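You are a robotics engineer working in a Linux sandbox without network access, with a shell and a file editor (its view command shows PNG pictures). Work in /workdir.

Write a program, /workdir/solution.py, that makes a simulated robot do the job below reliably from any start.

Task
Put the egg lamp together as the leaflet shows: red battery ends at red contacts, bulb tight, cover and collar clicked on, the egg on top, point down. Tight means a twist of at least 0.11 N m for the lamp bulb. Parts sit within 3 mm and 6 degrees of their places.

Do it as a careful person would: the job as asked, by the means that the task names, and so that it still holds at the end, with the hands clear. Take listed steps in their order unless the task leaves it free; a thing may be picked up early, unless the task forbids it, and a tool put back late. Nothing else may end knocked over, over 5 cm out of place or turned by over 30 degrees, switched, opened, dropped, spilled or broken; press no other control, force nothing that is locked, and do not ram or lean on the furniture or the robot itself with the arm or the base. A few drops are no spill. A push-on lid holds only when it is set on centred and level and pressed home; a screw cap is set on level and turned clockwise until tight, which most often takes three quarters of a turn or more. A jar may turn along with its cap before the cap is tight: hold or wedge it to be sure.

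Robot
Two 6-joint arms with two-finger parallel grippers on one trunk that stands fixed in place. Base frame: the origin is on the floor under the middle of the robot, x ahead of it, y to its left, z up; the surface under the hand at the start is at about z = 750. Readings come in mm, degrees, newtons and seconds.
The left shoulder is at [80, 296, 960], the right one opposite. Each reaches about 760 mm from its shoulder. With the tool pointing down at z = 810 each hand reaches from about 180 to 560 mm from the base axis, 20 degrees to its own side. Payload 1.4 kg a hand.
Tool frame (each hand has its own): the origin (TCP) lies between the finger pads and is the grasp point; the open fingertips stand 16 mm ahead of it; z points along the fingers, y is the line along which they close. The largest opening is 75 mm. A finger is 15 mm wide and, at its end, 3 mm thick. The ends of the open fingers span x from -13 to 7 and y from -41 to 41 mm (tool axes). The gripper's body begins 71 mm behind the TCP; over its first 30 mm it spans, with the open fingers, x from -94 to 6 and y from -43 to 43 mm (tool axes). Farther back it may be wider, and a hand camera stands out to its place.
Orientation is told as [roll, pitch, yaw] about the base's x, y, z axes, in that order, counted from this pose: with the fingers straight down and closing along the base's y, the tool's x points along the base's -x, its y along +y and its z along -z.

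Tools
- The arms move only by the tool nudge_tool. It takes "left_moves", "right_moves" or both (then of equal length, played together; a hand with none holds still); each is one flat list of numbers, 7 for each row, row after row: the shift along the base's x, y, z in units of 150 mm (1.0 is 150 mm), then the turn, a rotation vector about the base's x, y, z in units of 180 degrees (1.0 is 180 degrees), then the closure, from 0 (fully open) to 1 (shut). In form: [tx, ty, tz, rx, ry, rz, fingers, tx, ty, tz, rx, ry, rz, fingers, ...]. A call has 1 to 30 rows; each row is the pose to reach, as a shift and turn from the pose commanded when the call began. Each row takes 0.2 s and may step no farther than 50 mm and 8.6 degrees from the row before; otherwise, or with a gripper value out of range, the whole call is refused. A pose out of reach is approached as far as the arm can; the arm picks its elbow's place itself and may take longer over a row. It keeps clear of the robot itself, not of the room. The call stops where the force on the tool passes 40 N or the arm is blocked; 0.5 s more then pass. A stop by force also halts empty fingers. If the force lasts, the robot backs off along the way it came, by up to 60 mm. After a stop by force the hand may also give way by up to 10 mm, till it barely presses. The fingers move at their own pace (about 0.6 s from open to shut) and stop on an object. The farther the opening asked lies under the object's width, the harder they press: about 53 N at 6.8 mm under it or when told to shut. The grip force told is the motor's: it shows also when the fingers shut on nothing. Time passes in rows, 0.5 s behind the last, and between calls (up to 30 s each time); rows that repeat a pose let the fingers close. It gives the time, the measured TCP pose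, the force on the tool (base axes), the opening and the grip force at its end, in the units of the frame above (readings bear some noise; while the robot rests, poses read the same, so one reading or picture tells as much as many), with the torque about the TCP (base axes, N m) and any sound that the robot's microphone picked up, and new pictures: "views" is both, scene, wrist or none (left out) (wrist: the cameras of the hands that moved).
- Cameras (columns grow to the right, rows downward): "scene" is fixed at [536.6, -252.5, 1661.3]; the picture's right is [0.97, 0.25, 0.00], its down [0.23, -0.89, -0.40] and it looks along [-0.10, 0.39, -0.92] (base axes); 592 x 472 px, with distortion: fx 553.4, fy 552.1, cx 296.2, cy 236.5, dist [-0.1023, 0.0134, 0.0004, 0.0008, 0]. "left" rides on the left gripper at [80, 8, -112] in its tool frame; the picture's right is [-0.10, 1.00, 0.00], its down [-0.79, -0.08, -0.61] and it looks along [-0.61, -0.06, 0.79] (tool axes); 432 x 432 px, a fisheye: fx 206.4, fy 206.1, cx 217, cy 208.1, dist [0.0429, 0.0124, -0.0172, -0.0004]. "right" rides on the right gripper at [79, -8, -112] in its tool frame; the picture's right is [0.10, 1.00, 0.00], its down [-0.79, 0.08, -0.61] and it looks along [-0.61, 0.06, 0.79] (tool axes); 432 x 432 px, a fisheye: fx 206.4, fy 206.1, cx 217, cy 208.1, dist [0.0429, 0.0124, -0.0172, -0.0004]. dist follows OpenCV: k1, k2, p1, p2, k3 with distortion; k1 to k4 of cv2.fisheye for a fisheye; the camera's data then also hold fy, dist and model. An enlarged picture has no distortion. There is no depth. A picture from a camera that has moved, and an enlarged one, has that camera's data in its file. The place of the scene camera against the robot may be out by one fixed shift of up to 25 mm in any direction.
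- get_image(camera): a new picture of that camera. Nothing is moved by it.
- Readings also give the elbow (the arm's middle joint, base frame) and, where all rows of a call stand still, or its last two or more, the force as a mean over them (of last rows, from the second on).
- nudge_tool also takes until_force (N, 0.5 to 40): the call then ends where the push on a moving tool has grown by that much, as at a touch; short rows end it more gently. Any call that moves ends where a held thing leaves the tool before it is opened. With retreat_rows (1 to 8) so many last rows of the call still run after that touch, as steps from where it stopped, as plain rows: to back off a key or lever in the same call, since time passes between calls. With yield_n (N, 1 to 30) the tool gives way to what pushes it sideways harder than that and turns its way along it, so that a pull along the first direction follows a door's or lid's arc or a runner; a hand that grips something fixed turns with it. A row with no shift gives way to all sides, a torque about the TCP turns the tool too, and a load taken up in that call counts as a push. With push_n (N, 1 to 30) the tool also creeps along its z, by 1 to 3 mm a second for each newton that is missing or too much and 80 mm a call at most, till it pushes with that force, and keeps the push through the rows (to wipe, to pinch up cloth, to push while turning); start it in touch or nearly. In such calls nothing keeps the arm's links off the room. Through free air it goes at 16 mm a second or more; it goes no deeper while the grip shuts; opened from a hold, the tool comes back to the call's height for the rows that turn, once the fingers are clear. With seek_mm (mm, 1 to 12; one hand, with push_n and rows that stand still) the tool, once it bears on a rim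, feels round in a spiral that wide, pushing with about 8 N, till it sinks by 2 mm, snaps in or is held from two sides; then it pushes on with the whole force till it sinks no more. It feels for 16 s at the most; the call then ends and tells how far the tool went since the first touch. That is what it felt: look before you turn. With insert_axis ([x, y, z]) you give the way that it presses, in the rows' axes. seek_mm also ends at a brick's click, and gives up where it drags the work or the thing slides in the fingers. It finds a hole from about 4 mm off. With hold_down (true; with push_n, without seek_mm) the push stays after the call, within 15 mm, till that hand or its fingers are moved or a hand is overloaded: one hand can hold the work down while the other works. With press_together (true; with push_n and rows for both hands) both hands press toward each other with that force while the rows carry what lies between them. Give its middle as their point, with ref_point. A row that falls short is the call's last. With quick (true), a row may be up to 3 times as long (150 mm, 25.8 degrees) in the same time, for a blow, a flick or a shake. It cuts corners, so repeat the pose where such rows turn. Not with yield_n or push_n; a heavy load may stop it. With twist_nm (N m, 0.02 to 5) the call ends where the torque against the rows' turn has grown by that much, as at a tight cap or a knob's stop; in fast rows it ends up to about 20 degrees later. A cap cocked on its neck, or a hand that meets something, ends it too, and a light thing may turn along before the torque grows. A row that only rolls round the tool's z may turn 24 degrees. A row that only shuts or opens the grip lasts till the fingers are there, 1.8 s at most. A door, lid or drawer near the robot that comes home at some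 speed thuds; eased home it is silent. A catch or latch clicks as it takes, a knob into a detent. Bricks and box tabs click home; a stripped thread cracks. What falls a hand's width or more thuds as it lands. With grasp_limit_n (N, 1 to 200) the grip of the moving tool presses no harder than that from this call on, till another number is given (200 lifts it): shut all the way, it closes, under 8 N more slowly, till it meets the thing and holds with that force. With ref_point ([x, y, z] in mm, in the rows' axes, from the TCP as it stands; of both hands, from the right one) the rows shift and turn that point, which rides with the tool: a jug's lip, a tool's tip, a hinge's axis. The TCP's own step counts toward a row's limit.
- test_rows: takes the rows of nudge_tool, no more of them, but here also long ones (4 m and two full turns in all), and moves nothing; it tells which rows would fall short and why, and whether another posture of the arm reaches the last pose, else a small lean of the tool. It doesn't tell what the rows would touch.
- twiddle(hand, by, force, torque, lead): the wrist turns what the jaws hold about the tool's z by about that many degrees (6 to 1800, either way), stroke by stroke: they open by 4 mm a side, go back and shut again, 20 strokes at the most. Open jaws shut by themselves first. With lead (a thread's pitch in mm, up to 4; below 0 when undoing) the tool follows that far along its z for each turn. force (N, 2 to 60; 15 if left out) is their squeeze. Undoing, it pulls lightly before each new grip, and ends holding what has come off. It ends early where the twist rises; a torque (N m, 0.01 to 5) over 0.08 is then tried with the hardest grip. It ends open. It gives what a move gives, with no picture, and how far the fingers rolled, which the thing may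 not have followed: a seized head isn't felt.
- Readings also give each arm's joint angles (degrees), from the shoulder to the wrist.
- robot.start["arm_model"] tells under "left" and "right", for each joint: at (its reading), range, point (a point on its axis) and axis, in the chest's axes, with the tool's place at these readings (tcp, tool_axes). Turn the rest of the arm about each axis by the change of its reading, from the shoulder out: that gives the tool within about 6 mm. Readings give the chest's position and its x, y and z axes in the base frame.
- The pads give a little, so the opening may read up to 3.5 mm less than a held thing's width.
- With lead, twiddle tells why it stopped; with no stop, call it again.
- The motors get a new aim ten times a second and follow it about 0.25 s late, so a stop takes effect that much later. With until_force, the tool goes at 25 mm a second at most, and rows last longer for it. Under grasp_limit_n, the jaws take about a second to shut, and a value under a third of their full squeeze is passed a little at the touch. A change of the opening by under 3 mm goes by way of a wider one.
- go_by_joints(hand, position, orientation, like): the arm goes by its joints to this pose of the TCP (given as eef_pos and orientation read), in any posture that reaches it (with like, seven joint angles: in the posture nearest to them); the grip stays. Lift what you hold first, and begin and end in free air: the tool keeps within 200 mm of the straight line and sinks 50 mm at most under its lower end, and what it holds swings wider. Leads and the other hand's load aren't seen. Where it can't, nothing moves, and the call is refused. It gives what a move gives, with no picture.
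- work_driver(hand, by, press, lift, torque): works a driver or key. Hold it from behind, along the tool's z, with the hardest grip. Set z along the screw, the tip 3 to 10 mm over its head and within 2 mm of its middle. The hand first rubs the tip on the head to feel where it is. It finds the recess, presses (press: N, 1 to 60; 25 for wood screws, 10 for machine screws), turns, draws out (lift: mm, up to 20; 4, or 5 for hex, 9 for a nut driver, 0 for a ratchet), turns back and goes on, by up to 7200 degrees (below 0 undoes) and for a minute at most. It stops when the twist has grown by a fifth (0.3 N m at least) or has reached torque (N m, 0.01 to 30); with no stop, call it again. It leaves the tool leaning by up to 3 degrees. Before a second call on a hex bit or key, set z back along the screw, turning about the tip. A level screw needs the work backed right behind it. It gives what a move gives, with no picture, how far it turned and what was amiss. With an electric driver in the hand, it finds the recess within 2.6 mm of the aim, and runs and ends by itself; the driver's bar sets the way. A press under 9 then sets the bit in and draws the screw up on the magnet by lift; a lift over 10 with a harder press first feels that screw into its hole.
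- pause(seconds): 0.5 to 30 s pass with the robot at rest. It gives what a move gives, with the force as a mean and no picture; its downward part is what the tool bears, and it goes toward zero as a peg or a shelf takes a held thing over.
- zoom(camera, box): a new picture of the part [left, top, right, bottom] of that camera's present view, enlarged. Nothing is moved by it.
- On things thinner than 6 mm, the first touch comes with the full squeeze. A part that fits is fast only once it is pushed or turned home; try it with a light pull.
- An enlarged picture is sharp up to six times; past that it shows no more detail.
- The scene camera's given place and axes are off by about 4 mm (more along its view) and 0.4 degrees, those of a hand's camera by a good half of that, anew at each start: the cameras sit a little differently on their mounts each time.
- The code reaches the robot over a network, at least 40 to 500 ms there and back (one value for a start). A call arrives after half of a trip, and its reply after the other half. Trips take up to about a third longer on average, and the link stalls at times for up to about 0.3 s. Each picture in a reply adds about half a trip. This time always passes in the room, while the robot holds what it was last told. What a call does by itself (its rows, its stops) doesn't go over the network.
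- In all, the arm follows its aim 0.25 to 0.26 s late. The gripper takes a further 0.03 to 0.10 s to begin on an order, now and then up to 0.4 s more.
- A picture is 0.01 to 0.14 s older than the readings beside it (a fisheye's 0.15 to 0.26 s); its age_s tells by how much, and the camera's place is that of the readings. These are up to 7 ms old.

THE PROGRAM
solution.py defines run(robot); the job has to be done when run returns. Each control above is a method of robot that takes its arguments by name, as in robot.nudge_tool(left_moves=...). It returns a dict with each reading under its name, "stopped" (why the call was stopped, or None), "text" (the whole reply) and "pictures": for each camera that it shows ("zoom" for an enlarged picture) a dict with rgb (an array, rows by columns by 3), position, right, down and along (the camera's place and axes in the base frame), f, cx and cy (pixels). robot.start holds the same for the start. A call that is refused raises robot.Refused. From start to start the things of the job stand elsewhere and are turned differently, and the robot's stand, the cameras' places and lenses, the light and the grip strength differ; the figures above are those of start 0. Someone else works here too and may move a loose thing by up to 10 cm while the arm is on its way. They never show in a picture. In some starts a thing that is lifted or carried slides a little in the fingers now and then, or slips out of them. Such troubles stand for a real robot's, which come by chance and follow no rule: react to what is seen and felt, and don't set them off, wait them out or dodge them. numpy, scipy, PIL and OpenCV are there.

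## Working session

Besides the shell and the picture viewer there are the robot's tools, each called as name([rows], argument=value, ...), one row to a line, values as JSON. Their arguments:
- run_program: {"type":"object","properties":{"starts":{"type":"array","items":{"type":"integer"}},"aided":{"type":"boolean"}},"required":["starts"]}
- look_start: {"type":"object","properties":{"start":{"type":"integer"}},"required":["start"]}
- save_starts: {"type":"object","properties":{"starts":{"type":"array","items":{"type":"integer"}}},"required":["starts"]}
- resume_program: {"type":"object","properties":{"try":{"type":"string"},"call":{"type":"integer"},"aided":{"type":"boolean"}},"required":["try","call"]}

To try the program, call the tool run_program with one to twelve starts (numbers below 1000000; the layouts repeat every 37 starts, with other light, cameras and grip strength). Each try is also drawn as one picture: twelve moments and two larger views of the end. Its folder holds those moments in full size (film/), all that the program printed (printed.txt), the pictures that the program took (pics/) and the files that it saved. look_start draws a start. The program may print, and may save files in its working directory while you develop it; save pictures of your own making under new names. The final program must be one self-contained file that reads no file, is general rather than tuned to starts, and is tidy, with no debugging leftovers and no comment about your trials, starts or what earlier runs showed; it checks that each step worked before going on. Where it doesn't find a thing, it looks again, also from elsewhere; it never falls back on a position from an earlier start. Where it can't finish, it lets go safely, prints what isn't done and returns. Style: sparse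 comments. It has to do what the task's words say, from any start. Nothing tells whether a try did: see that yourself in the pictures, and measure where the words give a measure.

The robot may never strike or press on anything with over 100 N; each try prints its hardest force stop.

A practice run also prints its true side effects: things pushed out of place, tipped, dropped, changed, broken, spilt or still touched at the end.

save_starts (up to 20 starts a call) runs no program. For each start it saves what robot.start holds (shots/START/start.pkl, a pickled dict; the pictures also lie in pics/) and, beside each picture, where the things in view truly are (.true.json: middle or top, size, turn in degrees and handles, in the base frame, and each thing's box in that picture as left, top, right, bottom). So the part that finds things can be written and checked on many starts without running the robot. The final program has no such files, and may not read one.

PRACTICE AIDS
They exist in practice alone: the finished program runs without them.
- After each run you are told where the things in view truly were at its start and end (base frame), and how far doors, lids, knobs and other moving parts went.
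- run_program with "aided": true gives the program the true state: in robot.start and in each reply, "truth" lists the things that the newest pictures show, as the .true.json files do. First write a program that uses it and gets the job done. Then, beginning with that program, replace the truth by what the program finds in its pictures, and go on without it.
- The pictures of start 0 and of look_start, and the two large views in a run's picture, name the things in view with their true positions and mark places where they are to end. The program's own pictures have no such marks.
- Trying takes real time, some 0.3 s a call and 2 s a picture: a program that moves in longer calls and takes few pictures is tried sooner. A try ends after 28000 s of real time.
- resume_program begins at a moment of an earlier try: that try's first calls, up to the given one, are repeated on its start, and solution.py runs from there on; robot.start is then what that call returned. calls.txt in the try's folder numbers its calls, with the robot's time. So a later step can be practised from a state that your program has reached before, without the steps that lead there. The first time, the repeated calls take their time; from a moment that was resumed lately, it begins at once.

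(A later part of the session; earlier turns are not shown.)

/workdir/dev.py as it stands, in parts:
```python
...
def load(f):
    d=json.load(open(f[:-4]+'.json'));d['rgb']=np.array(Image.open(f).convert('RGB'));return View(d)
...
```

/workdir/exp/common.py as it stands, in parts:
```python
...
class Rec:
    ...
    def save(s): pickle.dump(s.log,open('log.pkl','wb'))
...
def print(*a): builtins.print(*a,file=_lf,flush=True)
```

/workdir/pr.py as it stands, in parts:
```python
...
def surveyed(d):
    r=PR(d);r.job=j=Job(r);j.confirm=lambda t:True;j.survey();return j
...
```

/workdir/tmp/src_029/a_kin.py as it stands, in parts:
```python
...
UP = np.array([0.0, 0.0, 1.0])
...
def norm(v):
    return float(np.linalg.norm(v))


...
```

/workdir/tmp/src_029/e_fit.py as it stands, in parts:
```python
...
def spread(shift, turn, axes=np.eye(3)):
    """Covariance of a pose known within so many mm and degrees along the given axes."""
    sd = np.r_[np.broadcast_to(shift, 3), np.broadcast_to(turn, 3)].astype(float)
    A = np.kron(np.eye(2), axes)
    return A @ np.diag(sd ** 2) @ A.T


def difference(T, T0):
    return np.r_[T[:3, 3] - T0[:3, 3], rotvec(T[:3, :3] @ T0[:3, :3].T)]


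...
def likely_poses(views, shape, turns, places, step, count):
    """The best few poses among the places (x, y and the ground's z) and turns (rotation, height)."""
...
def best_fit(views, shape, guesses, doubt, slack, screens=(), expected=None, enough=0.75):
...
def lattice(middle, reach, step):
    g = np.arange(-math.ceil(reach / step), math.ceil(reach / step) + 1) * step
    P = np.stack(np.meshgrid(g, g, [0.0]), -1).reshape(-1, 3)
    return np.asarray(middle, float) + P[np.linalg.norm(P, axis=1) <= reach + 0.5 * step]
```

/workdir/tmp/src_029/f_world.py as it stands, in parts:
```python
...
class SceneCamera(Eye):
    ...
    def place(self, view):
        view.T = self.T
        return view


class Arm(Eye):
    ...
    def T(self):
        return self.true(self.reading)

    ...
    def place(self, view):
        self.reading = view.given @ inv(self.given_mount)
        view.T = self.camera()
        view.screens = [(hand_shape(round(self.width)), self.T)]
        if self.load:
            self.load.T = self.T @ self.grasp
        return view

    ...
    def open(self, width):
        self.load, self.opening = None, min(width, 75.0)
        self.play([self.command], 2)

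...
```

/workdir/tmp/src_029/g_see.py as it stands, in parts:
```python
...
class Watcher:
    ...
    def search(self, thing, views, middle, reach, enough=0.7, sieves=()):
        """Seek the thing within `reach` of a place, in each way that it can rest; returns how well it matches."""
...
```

run_program(starts=[212,213,214,215,216,217,218,219,220,221,222,223], aided=false)

```text
start 212: the program ran to its end; ended at 747 s after 322 calls; force stops 0; side effects: none; picture: runs/029_start212/film.png
truly, at the start (base frame, mm): egg lamp base middle [671.0, -136.0, 774.0], turned 141.0 degrees; battery middle [288.0, -17.0, 774.0], turned -46.0 degrees; battery middle [331.0, 25.0, 774.0], turned -46.0 degrees; lamp chimney middle [487.0, 95.0, 797.0], turned -95.0 degrees; lens middle [440.0, 12.0, 769.0], turned -121.0 degrees; white duck egg middle [468.0, -151.0, 781.0], turned -122.0 degrees; battery cover middle [376.0, 177.0, 781.0], turned -83.0 degrees; lamp bulb middle [380.0, -62.0, 784.0], turned 110.0 degrees; rubber collar middle [480.0, -53.0, 769.0], turned -46.0 degrees; lamp parts board middle [428.0, 8.0, 765.0], turned -46.0 degrees
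truly, at the end (base frame, mm): egg lamp base middle [538.0, -224.0, 774.0], turned 140.0 degrees; lamp chimney middle [506.0, -197.0, 817.0], turned -128.0 degrees; lens middle [505.0, -197.0, 856.0], turned -150.0 degrees; white duck egg middle [506.0, -197.0, 897.0], turned -121.0 degrees; battery cover middle [570.0, -250.0, 804.0], turned 140.0 degrees; lamp bulb middle [505.0, -197.0, 808.0], turned -96.0 degrees; rubber collar middle [506.0, -197.0, 868.0], turned -38.0 degrees; partly peeled egg middle [229.0, 737.0, 884.0], turned 32.0 degrees; wide aluminium pot middle [186.0, 734.0, 838.0], turned -45.0 degrees; speckled boiled egg middle [289.0, 779.0, 860.0], turned 127.0 degrees; boiled egg middle [159.0, 849.0, 849.0], turned -136.0 degrees
truly, parts that move: kitchen scale tare button slides from 0 (shut) to 2 (open) mm: -0 at the start, -0 to -0 on the way, -0 at the end; timer dial turns from 0 (shut) to 355 (open) degrees: 0 at the start, 0 to 0 on the way, 0 at the end
The lamp is put together.

start 213: the program ran to its end; ended at 669 s after 294 calls; force stops 0; side effects: none; picture: runs/029_start213/film.png
truly, at the start (base frame, mm): egg lamp base middle [550.0, -89.0, 774.0], turned -97.0 degrees; battery middle [247.0, 85.0, 774.0], turned -40.0 degrees; battery middle [285.0, 132.0, 774.0], turned -40.0 degrees; lamp chimney middle [444.0, 197.0, 797.0], turned -57.0 degrees; lens middle [374.0, 107.0, 769.0], turned -40.0 degrees; white duck egg middle [338.0, -38.0, 789.0], turned -174.0 degrees; battery cover middle [327.0, 221.0, 784.0], turned 131.0 degrees; lamp bulb middle [313.0, 72.0, 784.0], turned 106.0 degrees; rubber collar middle [442.0, 70.0, 769.0], turned -40.0 degrees; lamp parts board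 middle [383.0, 125.0, 765.0], turned -40.0 degrees; egg lamp leaflet middle [718.0, 282.0, 883.0], turned -41.0 degrees
truly, at the end (base frame, mm): egg lamp base middle [499.0, -116.0, 774.0], turned -120.0 degrees; battery middle [540.0, -92.0, 793.0], turned 60.0 degrees; battery middle [501.0, -69.0, 793.0], turned -121.0 degrees; lamp chimney middle [478.0, -153.0, 817.0], turned -85.0 degrees; lens middle [478.0, -154.0, 856.0], turned -72.0 degrees; white duck egg middle [478.0, -153.0, 897.0], turned 166.0 degrees; battery cover middle [520.0, -80.0, 804.0], turned 60.0 degrees; lamp bulb middle [478.0, -152.0, 808.0], turned 130.0 degrees; rubber collar middle [478.0, -153.0, 868.0], turned -35.0 degrees; wide aluminium pot middle [115.0, 805.0, 838.0], turned -45.0 degrees; lamp parts board middle [383.0, 125.0, 765.0], turned -40.0 degrees
truly, parts that move: timer dial turns from 0 (shut) to 355 (open) degrees: 0 at the start, 0 to 0 on the way, 0 at the end; kitchen scale tare button slides from 0 (shut) to 2 (open) mm: -0 at the start, -0 to -0 on the way, -0 at the end
The lamp is put together.

start 214: the program ran to its end; ended at 840 s after 369 calls; force stops 0; side effects: none; picture: runs/029_start214/film.png
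truly, at the start (base frame, mm): egg lamp base middle [696.0, -80.0, 774.0], turned 27.0 degrees; battery middle [344.0, 14.0, 774.0], turned -39.0 degrees; battery middle [382.0, 60.0, 774.0], turned -39.0 degrees; lamp chimney middle [545.0, 112.0, 797.0], turned 22.0 degrees; lens middle [472.0, 36.0, 769.0], turned -39.0 degrees; white duck egg middle [479.0, -74.0, 790.0], turned -39.0 degrees; battery cover middle [408.0, 225.0, 781.0], turned 12.0 degrees; lamp bulb middle [394.0, -36.0, 784.0], turned -21.0 degrees; rubber collar middle [539.0, 0.0, 769.0], turned -39.0 degrees; lamp parts board middle [480.0, 55.0, 765.0], turned -39.0 degrees
truly, at the end (base frame, mm): egg lamp base middle [568.0, -196.0, 774.0], turned 125.0 degrees; battery middle [574.0, -243.0, 793.0], turned -55.0 degrees; battery middle [610.0, -216.0, 793.0], turned 125.0 degrees; lamp chimney middle [544.0, -162.0, 817.0], turned -25.0 degrees; lens middle [544.0, -162.0, 856.0], turned -64.0 degrees; white duck egg middle [544.0, -162.0, 897.0], turned -63.0 degrees; battery cover middle [592.0, -230.0, 804.0], turned -55.0 degrees; lamp bulb middle [544.0, -161.0, 808.0], turned 118.0 degrees; rubber collar middle [544.0, -162.0, 868.0], turned -48.0 degrees; partly peeled egg middle [265.0, 772.0, 884.0], turned 32.0 degrees; wide aluminium pot middle [222.0, 769.0, 838.0], turned -45.0 degrees; speckled boiled egg middle [325.0, 815.0, 860.0], turned 127.0 degrees
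truly, parts that move: kitchen scale tare button slides from 0 (shut) to 2 (open) mm: -0 at the start, -0 to -0 on the way, -0 at the end; timer dial turns from 0 (shut) to 355 (open) degrees: 0 at the start, 0 to 0 on the way, 0 at the end
The lamp is put together.

start 215: the program ran to its end; ended at 690 s after 299 calls; force stops 0; side effects: none; picture: runs/029_start215/film.png
truly, at the start (base frame, mm): egg lamp base middle [603.0, 24.0, 774.0], turned 68.0 degrees; battery middle [277.0, 168.0, 774.0], turned -46.0 degrees; battery middle [320.0, 210.0, 774.0], turned -46.0 degrees; lamp chimney middle [561.0, 169.0, 797.0], turned 141.0 degrees; lens middle [406.0, 174.0, 769.0], turned -46.0 degrees; white duck egg middle [382.0, 30.0, 789.0], turned 164.0 degrees; battery cover middle [407.0, 446.0, 776.0], turned 157.0 degrees; lamp bulb middle [322.0, 100.0, 784.0], turned -92.0 degrees; rubber collar middle [468.0, 130.0, 769.0], turned -46.0 degrees; lamp parts board middle [417.0, 192.0, 765.0], turned -46.0 degrees
truly, at the end (base frame, mm): egg lamp base middle [494.0, -58.0, 774.0], turned 133.0 degrees; lamp chimney middle [464.0, -26.0, 817.0], turned 106.0 degrees; lens middle [464.0, -26.0, 856.0], turned -58.0 degrees; white duck egg middle [465.0, -26.0, 897.0], turned 141.0 degrees; battery cover middle [522.0, -88.0, 804.0], turned 133.0 degrees; lamp bulb middle [465.0, -27.0, 808.0], turned 66.0 degrees; rubber collar middle [464.0, -26.0, 868.0], turned -93.0 degrees; boiled egg middle [220.0, 769.0, 841.0], turned -8.0 degrees; boiled egg middle [258.0, 794.0, 842.0], turned -144.0 degrees; lamp parts board middle [417.0, 192.0, 765.0], turned -46.0 degrees; boiled egg middle [165.0, 795.0, 851.0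], turned -171.0 degrees; boiled egg middle [219.0, 812.0, 847.0], turned 60.0 degrees; boiled egg middle [119.0, 798.0, 860.0], turned -56.0 degrees
truly, parts that move: kitchen scale tare button slides from 0 (shut) to 2 (open) mm: -0 at the start, -0 to -0 on the way, -0 at the end; timer dial turns from 0 (shut) to 355 (open) degrees: 0 at the start, 0 to 0 on the way, 0 at the end
The lamp is put together.

start 216: the program ran to its end; ended at 715 s after 272 calls; force stops 0; side effects: none; picture: runs/029_start216/film.png
truly, at the start (base frame, mm): egg lamp base middle [606.0, -48.0, 774.0], turned -153.0 degrees; battery middle [278.0, 63.0, 774.0], turned -41.0 degrees; battery middle [318.0, 108.0, 774.0], turned -41.0 degrees; lamp chimney middle [451.0, 179.0, 797.0], turned 74.0 degrees; lens middle [390.0, 74.0, 769.0], turned -140.0 degrees; white duck egg middle [409.0, -30.0, 790.0], turned -41.0 degrees; battery cover middle [341.0, 260.0, 781.0], turned 176.0 degrees; lamp bulb middle [305.0, 2.0, 784.0], turned -2.0 degrees; rubber collar middle [472.0, 41.0, 769.0], turned -41.0 degrees; lamp parts board middle [415.0, 98.0, 765.0], turned -41.0 degrees; egg lamp leaflet middle [676.0, 240.0, 883.0], turned -47.0 degrees
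truly, at the end (base frame, mm): egg lamp base middle [506.0, -133.0, 774.0], turned -138.0 degrees; battery middle [552.0, -122.0, 793.0], turned 42.0 degrees; battery middle [522.0, -90.0, 793.0], turned -138.0 degrees; lamp chimney middle [475.0, -161.0, 817.0], turned 39.0 degrees; lens middle [475.0, -161.0, 856.0], turned -173.0 degrees; white duck egg middle [475.0, -161.0, 897.0], turned -57.0 degrees; battery cover middle [537.0, -105.0, 804.0], turned 42.0 degrees; lamp bulb middle [475.0, -161.0, 808.0], turned 150.0 degrees; rubber collar middle [475.0, -161.0, 868.0], turned -47.0 degrees; wide aluminium pot middle [115.0, 805.0, 838.0], turned -45.0 degrees; speckled boiled egg middle [218.0, 850.0, 860.0], turned 127.0 degrees; lamp parts board middle [415.0, 98.0, 765.0], turned -41.0 degrees
truly, parts that move: timer dial turns from 0 (shut) to 355 (open) degrees: 0 at the start, 0 to 0 on the way, 0 at the end; kitchen scale tare button slides from 0 (shut) to 2 (open) mm: -0 at the start, -0 to -0 on the way, -0 at the end
The lamp is put together.

start 217: the program ran to its end; ended at 755 s after 323 calls; force stops 0; side effects: none; picture: runs/029_start217/film.png
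truly, at the start (base frame, mm): egg lamp base middle [697.0, -17.0, 774.0], turned -21.0 degrees; battery middle [320.0, 72.0, 774.0], turned -45.0 degrees; battery middle [363.0, 115.0, 774.0], turned -45.0 degrees; lamp chimney middle [568.0, 160.0, 797.0], turned -45.0 degrees; lens middle [339.0, 219.0, 761.0], turned -69.0 degrees; white duck egg middle [445.0, -28.0, 790.0], turned -45.0 degrees; battery cover middle [481.0, 197.0, 784.0], turned -36.0 degrees; lamp bulb middle [380.0, -52.0, 776.0], turned -130.0 degrees; rubber collar middle [513.0, 39.0, 769.0], turned -45.0 degrees; lamp parts board middle [460.0, 99.0, 765.0], turned -45.0 degrees; egg lamp leaflet middle [750.0, 224.0, 883.0], turned -46.0 degrees
truly, at the end (base frame, mm): egg lamp base middle [515.0, -163.0, 774.0], turned 120.0 degrees; battery middle [517.0, -211.0, 793.0], turned -61.0 degrees; battery middle [554.0, -188.0, 793.0], turned 120.0 degrees; lamp chimney middle [493.0, -126.0, 817.0], turned -88.0 degrees; lens middle [493.0, -126.0, 856.0], turned -105.0 degrees; white duck egg middle [493.0, -126.0, 897.0], turned -54.0 degrees; battery cover middle [535.0, -199.0, 804.0], turned -60.0 degrees; lamp bulb middle [494.0, -126.0, 808.0], turned 31.0 degrees; rubber collar middle [493.0, -126.0, 868.0], turned -54.0 degrees; partly peeled egg middle [229.0, 807.0, 884.0], turned 32.0 degrees; wide aluminium pot middle [186.0, 805.0, 838.0], turned -45.0 degrees; speckled boiled egg middle [289.0, 850.0, 860.0], turned 127.0 degrees
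truly, parts that move: timer dial turns from 0 (shut) to 355 (open) degrees: 0 at the start, 0 to 0 on the way, 0 at the end; kitchen scale tare button slides from 0 (shut) to 2 (open) mm: -0 at the start, -0 to -0 on the way, -0 at the end
The lamp is put together.

start 218: the program ran to its end; ended at 799 s after 324 calls; force stops 0; side effects: none; picture: runs/029_start218/film.png
truly, at the start (base frame, mm): egg lamp base middle [634.0, 6.0, 774.0], turned 52.0 degrees; battery middle [292.0, 128.0, 774.0], turned -52.0 degrees; battery middle [339.0, 165.0, 774.0], turned -52.0 degrees; lamp chimney middle [550.0, 128.0, 797.0], turned -52.0 degrees; lens middle [522.0, 206.0, 769.0], turned 69.0 degrees; white duck egg middle [405.0, 13.0, 790.0], turned -52.0 degrees; battery cover middle [385.0, 243.0, 784.0], turned 31.0 degrees; lamp bulb middle [363.0, 99.0, 784.0], turned 107.0 degrees; rubber collar middle [475.0, 61.0, 769.0], turned 2.0 degrees; lamp parts board middle [434.0, 138.0, 765.0], turned -52.0 degrees
truly, at the end (base frame, mm): egg lamp base middle [483.0, -105.0, 774.0], turned 121.0 degrees; battery middle [487.0, -153.0, 793.0], turned -59.0 degrees; battery middle [524.0, -128.0, 793.0], turned 121.0 degrees; lamp chimney middle [461.0, -69.0, 817.0], turned -68.0 degrees; lens middle [461.0, -70.0, 856.0], turned 94.0 degrees; white duck egg middle [461.0, -69.0, 897.0], turned -66.0 degrees; battery cover middle [505.0, -140.0, 804.0], turned -58.0 degrees; lamp bulb middle [461.0, -69.0, 808.0], turned -100.0 degrees; rubber collar middle [461.0, -69.0, 868.0], turned 1.0 degrees; partly peeled egg middle [194.0, 843.0, 884.0], turned 32.0 degrees; lamp parts board middle [434.0, 138.0, 765.0], turned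 -52.0 degrees; wide aluminium pot middle [151.0, 840.0, 838.0], turned -45.0 degrees
truly, parts that move: timer dial turns from 0 (shut) to 355 (open) degrees: 0 at the start, 0 to 0 on the way, 0 at the end; kitchen scale tare button slides from 0 (shut) to 2 (open) mm: -0 at the start, -0 to -0 on the way, -0 at the end
The lamp is put together.

start 219: the program ran to its end; ended at 731 s after 286 calls; force stops 0; side effects: none; picture: runs/029_start219/film.png
truly, at the start (base frame, mm): egg lamp base middle [714.0, -107.0, 774.0], turned -117.0 degrees; battery middle [292.0, 4.0, 774.0], turned -33.0 degrees; battery middle [325.0, 54.0, 774.0], turned -33.0 degrees; lamp chimney middle [562.0, 14.0, 794.0], turned -58.0 degrees; lens middle [476.0, 120.0, 769.0], turned 150.0 degrees; white duck egg middle [418.0, -30.0, 789.0], turned 89.0 degrees; battery cover middle [315.0, 183.0, 781.0], turned 105.0 degrees; lamp bulb middle [334.0, -54.0, 784.0], turned 162.0 degrees; rubber collar middle [460.0, 42.0, 769.0], turned -125.0 degrees; lamp parts board middle [424.0, 58.0, 765.0], turned -33.0 degrees
truly, at the end (base frame, mm): egg lamp base middle [528.0, -175.0, 774.0], turned -118.0 degrees; battery middle [529.0, -128.0, 793.0], turned -118.0 degrees; battery middle [567.0, -149.0, 793.0], turned 62.0 degrees; lamp chimney middle [508.0, -211.0, 817.0], turned -79.0 degrees; lens middle [508.0, -211.0, 856.0], turned 121.0 degrees; white duck egg middle [508.0, -211.0, 897.0], turned 52.0 degrees; battery cover middle [548.0, -138.0, 804.0], turned 62.0 degrees; lamp bulb middle [508.0, -212.0, 808.0], turned -58.0 degrees; rubber collar middle [508.0, -211.0, 868.0], turned -149.0 degrees; boiled egg middle [256.0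, 592.0, 841.0], turned -8.0 degrees; boiled egg middle [200.0, 619.0, 851.0], turned -171.0 degrees; partly peeled egg middle [229.0, 737.0, 884.0], turned 32.0 degrees; wide aluminium pot middle [186.0, 734.0, 838.0], turned -45.0 degrees; speckled boiled egg middle [289.0, 779.0, 860.0], turned 127.0 degrees
truly, parts that move: timer dial turns from 0 (shut) to 355 (open) degrees: 0 at the start, 0 to 0 on the way, 0 at the end; kitchen scale tare button slides from 0 (shut) to 2 (open) mm: -0 at the start, -0 to -0 on the way, -0 at the end
The lamp is put together.

start 220: the program ran to its end; ended at 977 s after 420 calls; force stops 0; side effects: none; picture: runs/029_start220/film.png
truly, at the start (base frame, mm): egg lamp base middle [723.0, -24.0, 774.0], turned 48.0 degrees; battery middle [384.0, 106.0, 774.0], turned -40.0 degrees; battery middle [422.0, 152.0, 774.0], turned -40.0 degrees; lamp chimney middle [632.0, 177.0, 797.0], turned 55.0 degrees; lens middle [543.0, 156.0, 769.0], turned -35.0 degrees; white duck egg middle [445.0, -46.0, 781.0], turned -145.0 degrees; battery cover middle [423.0, 266.0, 781.0], turned -99.0 degrees; lamp bulb middle [418.0, 35.0, 784.0], turned 174.0 degrees; rubber collar middle [598.0, 67.0, 769.0], turned 164.0 degrees; lamp parts board middle [520.0, 145.0, 765.0], turned -40.0 degrees
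truly, at the end (base frame, mm): egg lamp base middle [582.0, -146.0, 774.0], turned 137.0 degrees; battery middle [596.0, -190.0, 793.0], turned -43.0 degrees; battery middle [628.0, -158.0, 793.0], turned 137.0 degrees; lamp chimney middle [552.0, -117.0, 817.0], turned 11.0 degrees; lens middle [552.0, -118.0, 856.0], turned -60.0 degrees; white duck egg middle [552.0, -117.0, 897.0], turned 171.0 degrees; battery cover middle [613.0, -175.0, 804.0], turned 137.0 degrees; lamp bulb middle [551.0, -117.0, 808.0], turned -27.0 degrees; rubber collar middle [552.0, -117.0, 868.0], turned 141.0 degrees; partly peeled egg middle [265.0, 843.0, 884.0], turned 32.0 degrees; wide aluminium pot middle [222.0, 840.0, 838.0], turned -45.0 degrees
truly, parts that move: timer dial turns from 0 (shut) to 355 (open) degrees: 0 at the start, 0 to 0 on the way, 0 at the end; kitchen scale tare button slides from 0 (shut) to 2 (open) mm: -0 at the start, -0 to -0 on the way, -0 at the end
The lamp is put together.

start 221: the program ran to its end; ended at 734 s after 318 calls; force stops 0; side effects: none; picture: runs/029_start221/film.png
truly, at the start (base frame, mm): egg lamp base middle [663.0, -164.0, 774.0], turned -157.0 degrees; battery middle [334.0, -19.0, 774.0], turned -33.0 degrees; battery middle [367.0, 31.0, 774.0], turned -33.0 degrees; lamp chimney middle [546.0, 122.0, 797.0], turned -121.0 degrees; lens middle [431.0, 110.0, 769.0], turned -143.0 degrees; white duck egg middle [447.0, -116.0, 789.0], turned -152.0 degrees; battery cover middle [341.0, 156.0, 780.0], turned -158.0 degrees; lamp bulb middle [392.0, -30.0, 784.0], turned -125.0 degrees; rubber collar middle [529.0, -12.0, 769.0], turned -33.0 degrees; lamp parts board middle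 [465.0, 36.0, 765.0], turned -33.0 degrees
truly, at the end (base frame, mm): egg lamp base middle [568.0, -246.0, 774.0], turned 133.0 degrees; battery middle [579.0, -292.0, 793.0], turned -47.0 degrees; battery middle [613.0, -261.0, 793.0], turned 133.0 degrees; lamp chimney middle [539.0, -216.0, 817.0], turned 175.0 degrees; lens middle [539.0, -216.0, 856.0], turned 179.0 degrees; white duck egg middle [539.0, -216.0, 897.0], turned 174.0 degrees; battery cover middle [597.0, -277.0, 804.0], turned 133.0 degrees; lamp bulb middle [540.0, -215.0, 808.0], turned 32.0 degrees; rubber collar middle [539.0, -216.0, 868.0], turned -56.0 degrees; wide aluminium pot middle [186.0, 734.0, 838.0], turned -45.0 degrees; speckled boiled egg middle [289.0, 779.0, 860.0], turned 127.0 degrees; boiled egg middle [266.0, 814.0, 849.0], turned 51.0 degrees
truly, parts that move: kitchen scale tare button slides from 0 (shut) to 2 (open) mm: -0 at the start, -0 to -0 on the way, -0 at the end; timer dial turns from 0 (shut) to 355 (open) degrees: 0 at the start, 0 to 0 on the way, 0 at the end
The lamp is put together.

start 222: the program ran to its end; ended at 717 s after 319 calls; force stops 0; side effects: none; picture: runs/029_start222/film.png
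truly, at the start (base frame, mm): egg lamp base middle [619.0, -14.0, 774.0], turned 12.0 degrees; battery middle [261.0, 98.0, 774.0], turned -43.0 degrees; battery middle [302.0, 141.0, 774.0], turned -43.0 degrees; lamp chimney middle [482.0, 169.0, 797.0], turned 32.0 degrees; lens middle [406.0, 205.0, 769.0], turned -117.0 degrees; white duck egg middle [365.0, -34.0, 789.0], turned 71.0 degrees; battery cover middle [325.0, 261.0, 781.0], turned -49.0 degrees; lamp bulb middle [355.0, 58.0, 784.0], turned 56.0 degrees; rubber collar middle [455.0, 70.0, 769.0], turned -43.0 degrees; lamp parts board middle [400.0, 128.0, 765.0], turned -43.0 degrees
truly, at the end (base frame, mm): egg lamp base middle [477.0, -149.0, 774.0], turned 116.0 degrees; battery middle [476.0, -197.0, 793.0], turned -65.0 degrees; battery middle [516.0, -176.0, 793.0], turned 116.0 degrees; lamp chimney middle [459.0, -111.0, 817.0], turned -6.0 degrees; lens middle [458.0, -111.0, 856.0], turned -158.0 degrees; white duck egg middle [459.0, -111.0, 897.0], turned 37.0 degrees; battery cover middle [496.0, -187.0, 804.0], turned -64.0 degrees; lamp bulb middle [459.0, -111.0, 807.0], turned -149.0 degrees; rubber collar middle [459.0, -111.0, 868.0], turned -48.0 degrees; boiled egg middle [184.0, 706.0, 847.0], turned 60.0 degrees; boiled egg middle [130.0, 689.0, 851.0], turned -171.0 degrees; boiled egg middle [84.0, 692.0, 860.0], turned -56.0 degrees; boiled egg middle [154.0, 738.0, 857.0], turned 115.0 degrees; boiled egg middle [200.0, 759.0, 853.0], turned 164.0 degrees; boiled egg middle [110.0, 728.0, 857.0], turned -151.0 degrees; boiled egg middle [69.0, 746.0, 850.0], turned -52.0 degrees
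truly, parts that move: timer dial turns from 0 (shut) to 355 (open) degrees: 0 at the start, 0 to 0 on the way, 0 at the end; kitchen scale tare button slides from 0 (shut) to 2 (open) mm: -0 at the start, -0 to -0 on the way, -0 at the end
The lamp is put together.

start 223: the program ran to its end; ended at 646 s after 275 calls; force stops 0; side effects: none; picture: runs/029_start223/film.png
truly, at the start (base frame, mm): egg lamp base middle [642.0, -62.0, 774.0], turned -142.0 degrees; battery middle [262.0, 91.0, 774.0], turned -46.0 degrees; battery middle [305.0, 133.0, 774.0], turned -46.0 degrees; lamp chimney middle [471.0, 209.0, 797.0], turned -40.0 degrees; lens middle [390.0, 56.0, 769.0], turned 121.0 degrees; white duck egg middle [352.0, -34.0, 789.0], turned 100.0 degrees; battery cover middle [396.0, 268.0, 784.0], turned -156.0 degrees; lamp bulb middle [326.0, 35.0, 784.0], turned -46.0 degrees; rubber collar middle [502.0, 114.0, 769.0], turned 169.0 degrees; lamp parts board middle [402.0, 116.0, 765.0], turned -46.0 degrees; egg lamp leaflet middle [689.0, 287.0, 883.0], turned -41.0 degrees
truly, at the end (base frame, mm): egg lamp base middle [483.0, -120.0, 774.0], turned -139.0 degrees; lamp chimney middle [452.0, -148.0, 817.0], turned -91.0 degrees; lens middle [453.0, -148.0, 856.0], turned 102.0 degrees; white duck egg middle [453.0, -148.0, 897.0], turned 76.0 degrees; battery cover middle [515.0, -92.0, 804.0], turned -138.0 degrees; lamp bulb middle [452.0, -148.0, 807.0], turned 99.0 degrees; rubber collar middle [452.0, -148.0, 868.0], turned 177.0 degrees; boiled egg middle [130.0, 689.0, 851.0], turned -171.0 degrees; boiled egg middle [84.0, 692.0, 860.0], turned -56.0 degrees; boiled egg middle [110.0, 728.0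, 857.0], turned -151.0 degrees; boiled egg middle [69.0, 746.0, 850.0], turned -52.0 degrees; partly peeled egg middle [158.0, 807.0, 884.0], turned 32.0 degrees; boiled egg middle [-10.0, 710.0, 848.0], turned 171.0 degrees; wide aluminium pot middle [115.0, 805.0, 838.0], turned -45.0 degrees; lamp parts board middle [402.0, 116.0, 765.0], turned -46.0 degrees; speckled boiled egg middle [218.0, 850.0, 860.0], turned 127.0 degrees
truly, parts that move: timer dial turns from 0 (shut) to 355 (open) degrees: 0 at the start, 0 to 0 on the way, 0 at the end; kitchen scale tare button slides from 0 (shut) to 2 (open) mm: -0 at the start, -0 to -0 on the way, -0 at the end
The lamp is put together.
```

```bash
cd /workdir && cat > tmp/v.py <<'E'
import sys,glob,re
from PIL import Image, ImageDraw
import numpy as np
ds=sorted(glob.glob(f'runs/{sys.argv[1]}_start*'));S=215
W=Image.new('RGB',(6*S,6*S))
def br(im):
    a=np.array(im.convert('RGB'))/1.;a=(np.clip(a/np.percentile(a,99.5),0,1)**.7*255).astype(np.uint8);return Image.fromarray(a)
for i,d in enumerate(ds):
    P=sorted(glob.glob(d+'/pics/*.png'));Z=[p for p in P if 'zoom' in p]
    sc=[k for k,p in enumerate(P) if 'scene' in p][2:]
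    def redteal(p):
        a=np.array(Image.open(p).convert('RGB')).astype(float)+10
        from scipy import ndimage as N
        teal=N.binary_opening((a[...,1]>1.2*a[...,0])&(a[...,1]>0.9*a[...,2]),iterations=2)
        if teal.sum()<2000:return 0,None
        y,x=np.nonzero(teal);box=(x.min(),y.min(),x.max(),y.max())
        red=N.binary_opening((a[...,0]>2.2*a[...,1])[box[1]:box[3],box[0]:box[2]])
        return red.sum(),box
    p=P[sc[2]-1];box=redteal(p)[1]
    ims=[Image.open(p).crop(box) if box else Image.open(p),Image.open(Z[-3]),Image.open(Z[-1])]
    for k,im in enumerate(ims):
        f=S/max(im.size);im=br(im).resize((int(im.width*f),int(im.height*f)),Image.LANCZOS);ImageDraw.Draw(im).text((2,2),d[-3:],fill='yellow');W.paste(im,((i%2*3+k)*S,i//2*S))
    C=[l.split() for l in open(d+'/calls.txt')]
    print(d,'recoveries at calls',[(a[0],a[1]) for a,b in zip(C,C[1:]) if a[3]==b[3]=='go_by_joints'],'hand snaps later',[p[-13:-4].strip('/s') for p in P if re.search('left|right',p.split('/')[-1])][10:])
W.save('tmp/a.png')
E
python3 tmp/v.py 029
```

```text
runs/029_start212 recoveries at calls [('219', '524.8')] hand snaps later ['070_right', '082_right', '256_left', '258_left']
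runs/029_start213 recoveries at calls [] hand snaps later ['049_right']
runs/029_start214 recoveries at calls [] hand snaps later ['053_right', '065_right', '077_right']
runs/029_start215 recoveries at calls [('217', '514.6')] hand snaps later ['047_right', '061_right', '258_left', '260_left']
runs/029_start216 recoveries at calls [] hand snaps later ['049_right']
runs/029_start217 recoveries at calls [] hand snaps later ['051_right', '063_right', '075_right', '087_right']
runs/029_start218 recoveries at calls [('82', '246.8')] hand snaps later ['056_right', '069_right']
runs/029_start219 recoveries at calls [] hand snaps later ['047_right', '061_right']
runs/029_start220 recoveries at calls [] hand snaps later ['047_right', '061_right', '073_right', '133_left', '135_left']
runs/029_start221 recoveries at calls [('27', '89.9')] hand snaps later ['041_right', '043_right', '056_right', '068_right', '080_right']
runs/029_start222 recoveries at calls [] hand snaps later ['046_right', '058_right', '071_right']
runs/029_start223 recoveries at calls [] hand snaps later ['047_right', '210_left', '212_left']
```

View /workdir/tmp/a.png

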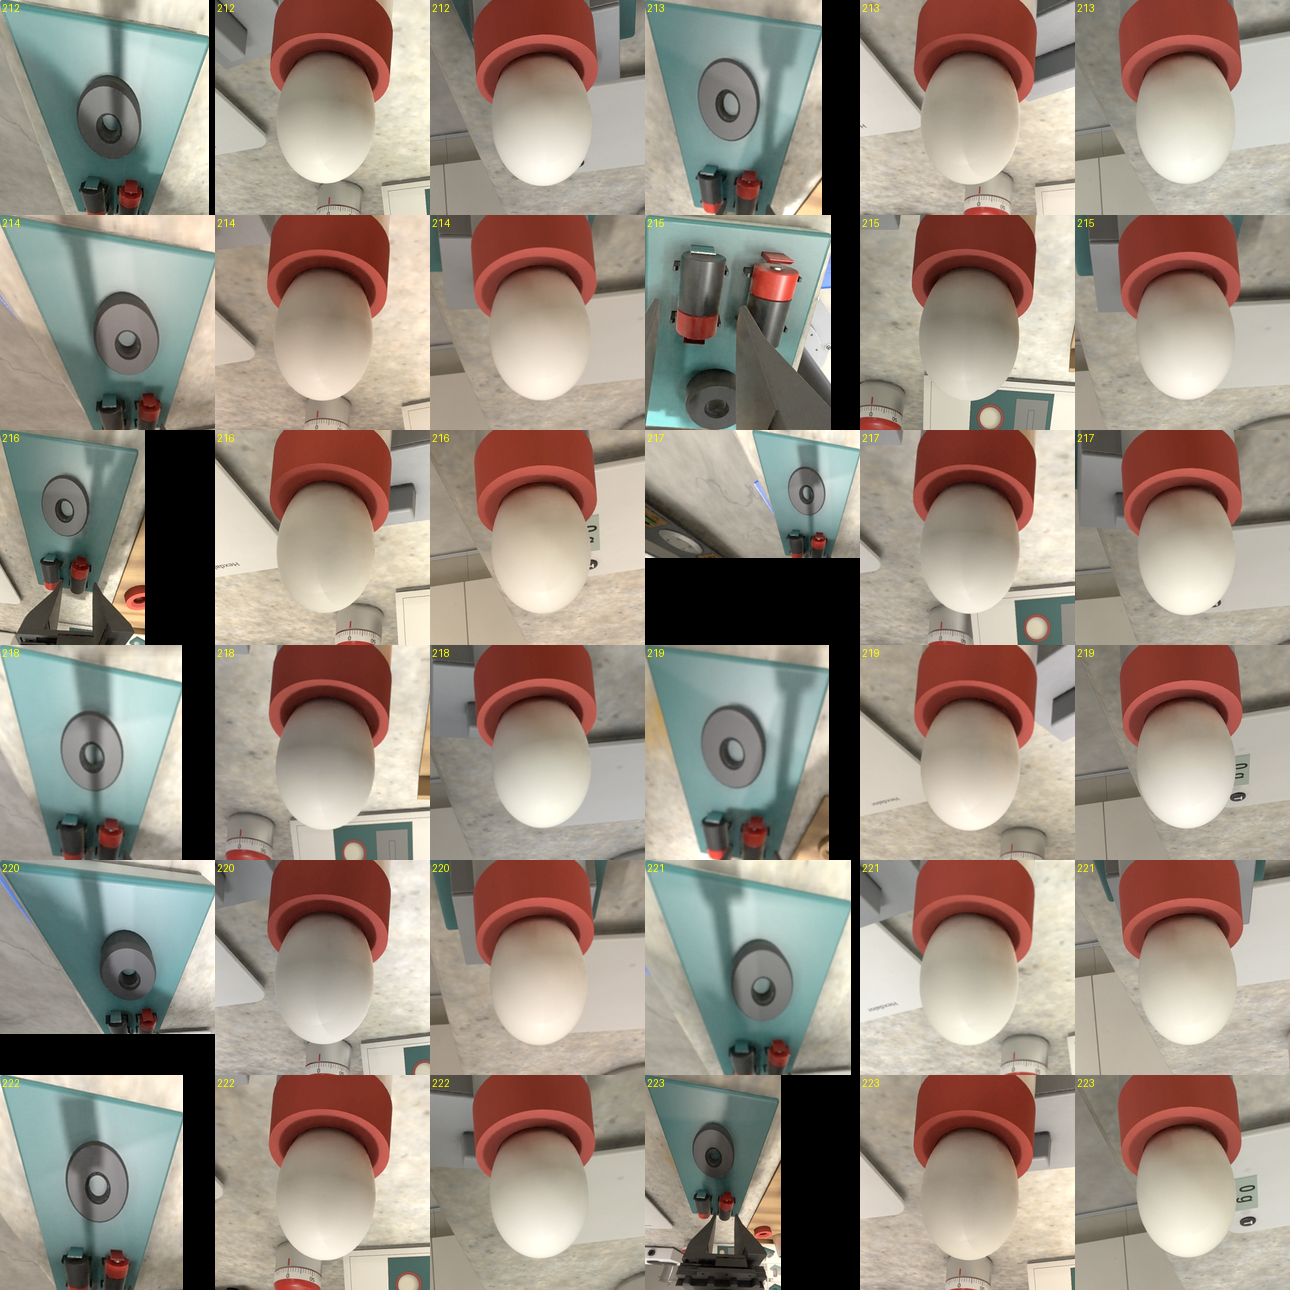

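```bash
cd /workdir && cat > tmp/w.py <<'E'
"pictures around each recovery or later search of clean runs"
import sys,glob,re,os
from PIL import Image, ImageDraw
import numpy as np
S=180;rows=[]
def br(im):
    a=np.array(im.convert('RGB'))/1.;a=(np.clip(a/np.percentile(a,99.5),0,1)**.7*255).astype(np.uint8);return Image.fromarray(a)
for d in sorted(glob.glob(f'runs/{sys.argv[1]}_start*')):
    P=sorted(glob.glob(d+'/pics/*.png'))[3:];C=[l.split() for l in open(d+'/calls.txt')]
    shots=[int(c[0]) for c in C if c[3] in('zoom','get_image')];assert len(shots)==len(P)
    ev=[sum(s<int(a[0]) for s in shots) for a,b in zip(C,C[1:]) if a[3]==b[3]=='go_by_joints']
    hand=lambda p:bool(re.search('left|right',os.path.basename(p)))
    for k in ev: rows.append((d,P[k-3:k+4]))
    for k in range(13,len(P)-1):
        if hand(P[k]) and hand(P[k+1]) and k not in ev:
            prev=[p for p in P[:k-1] if 'scene' in p][-1:];rows.append((d,prev+P[k-2:k+4]))
W=Image.new('RGB',(7*S,len(rows)*S))
for i,(d,ps) in enumerate(rows):
    for k,p in enumerate(ps):
        im=Image.open(p)
        if 'scene' in p: im=im.crop((120,120,440,380))
        f=S/max(im.size);im=br(im).resize((int(im.width*f),int(im.height*f)),Image.LANCZOS);ImageDraw.Draw(im).text((2,2),d[-3:]+' '+os.path.basename(p)[:-4],fill='blue');W.paste(im,(k*S,i*S))
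W.save('tmp/a.png')
E
python3 tmp/w.py 029
```

```text
(no output)
```

View /workdir/tmp/a.png

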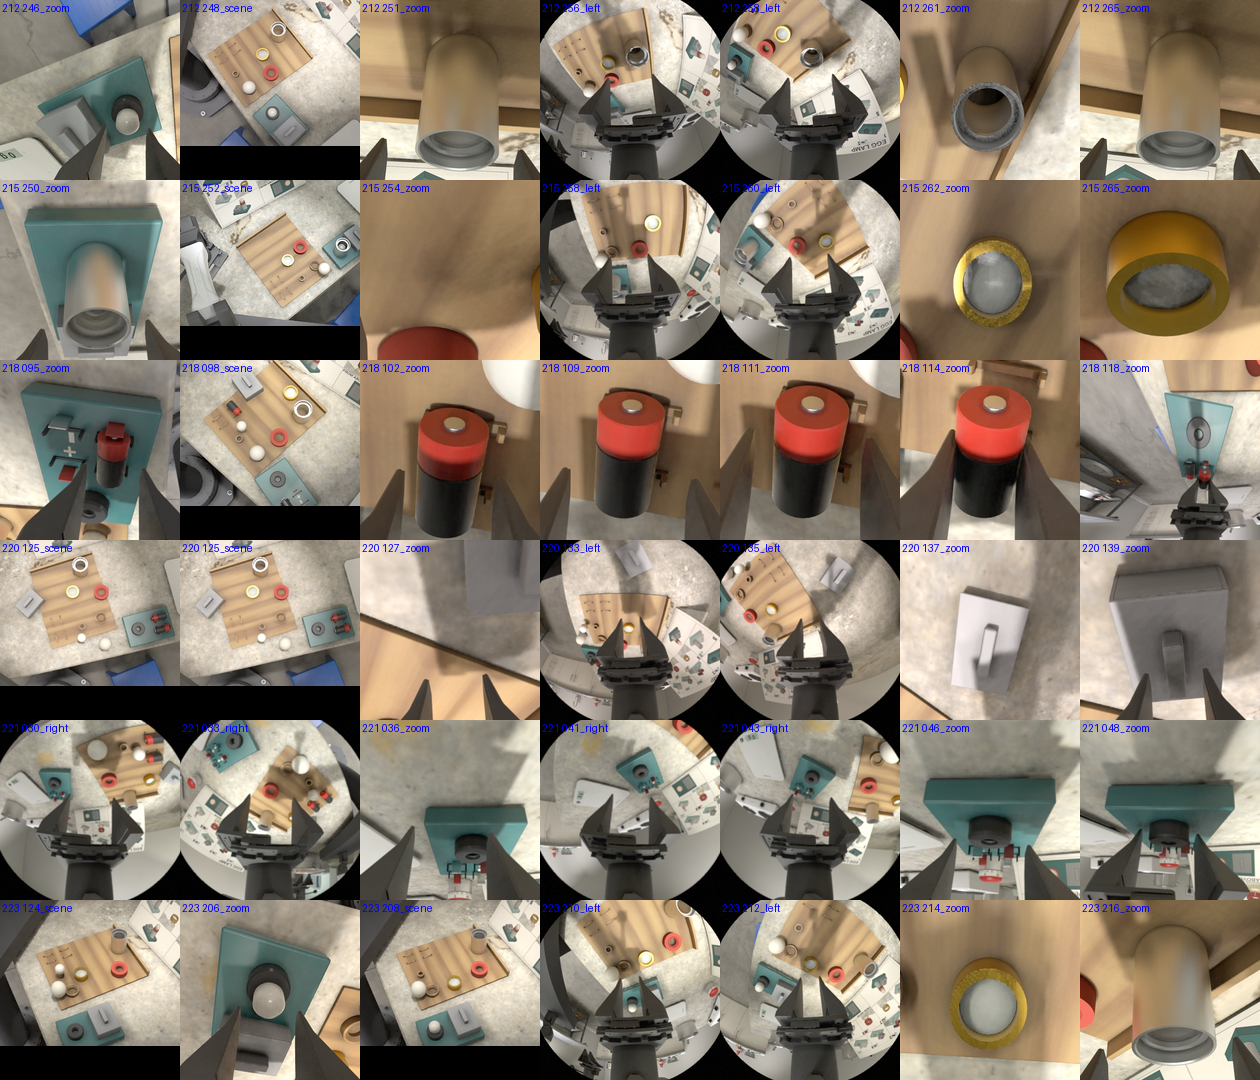

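```bash
cd /workdir && cat > tmp/t212.py <<'E'
from pr import *
d='runs/029_start212'
j=surveyed(d);th=j.parts[5];T0=th.T
for n in ('251_zoom','265_zoom'):
    j.left.width=72;v=j.left.place(load(f'{d}/pics/{n}.png'))
    if norm(v.T[:3,3]-T0[:3,3])>250 or 1:
        places=np.concatenate([lattice(T0[:3,3]+UP*z,25,1.5) for z in (-6,0,6)])
        g=likely_poses([v],th.shape,[(T0[:3,:3],0)],places,1.5,5)
        f=best_fit([v],th.shape,g,spread(5,4),2,enough=1);print(n,'free fit',round(f.score,2),difference(f.T,T0))
E
./py tmp/t212.py | tail -5; grep -h "sight .* chimney" runs/02[157]_start*/out.txt | sed -E 's/.*chimney (True|False) \[([0-9.]+).*/\2 \1/' | sort -n | awk '{a[NR]=$0} END{for(i=1;i<=12;i++)printf "%s; ",a[i]; print "median",a[int(NR/2)],"n",NR}'
```

```text
search chimney 0.78 (array([489.6 , 112.79, 796.58]), 1)
search egg 0.66 (array([ 469.39, -132.77,  780.76]), 6)
search bulb 0.82 (array([382.2 , -42.95, 784.95]), 0)
251_zoom free fit 0.69 [-5.07 22.67  7.34  5.84  2.97 -0.88]
265_zoom free fit 0.7 [-5.37 22.99  8.42  5.7   3.05 -1.43]
0.14 False; 0.34 False; 0.59 True; 0.6 True; 0.62 True; 0.63 True; 0.63 True; 0.67 True; 0.69 True; 0.69 True; 0.71 True; 0.71 True; median 0.82 True n 111
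```

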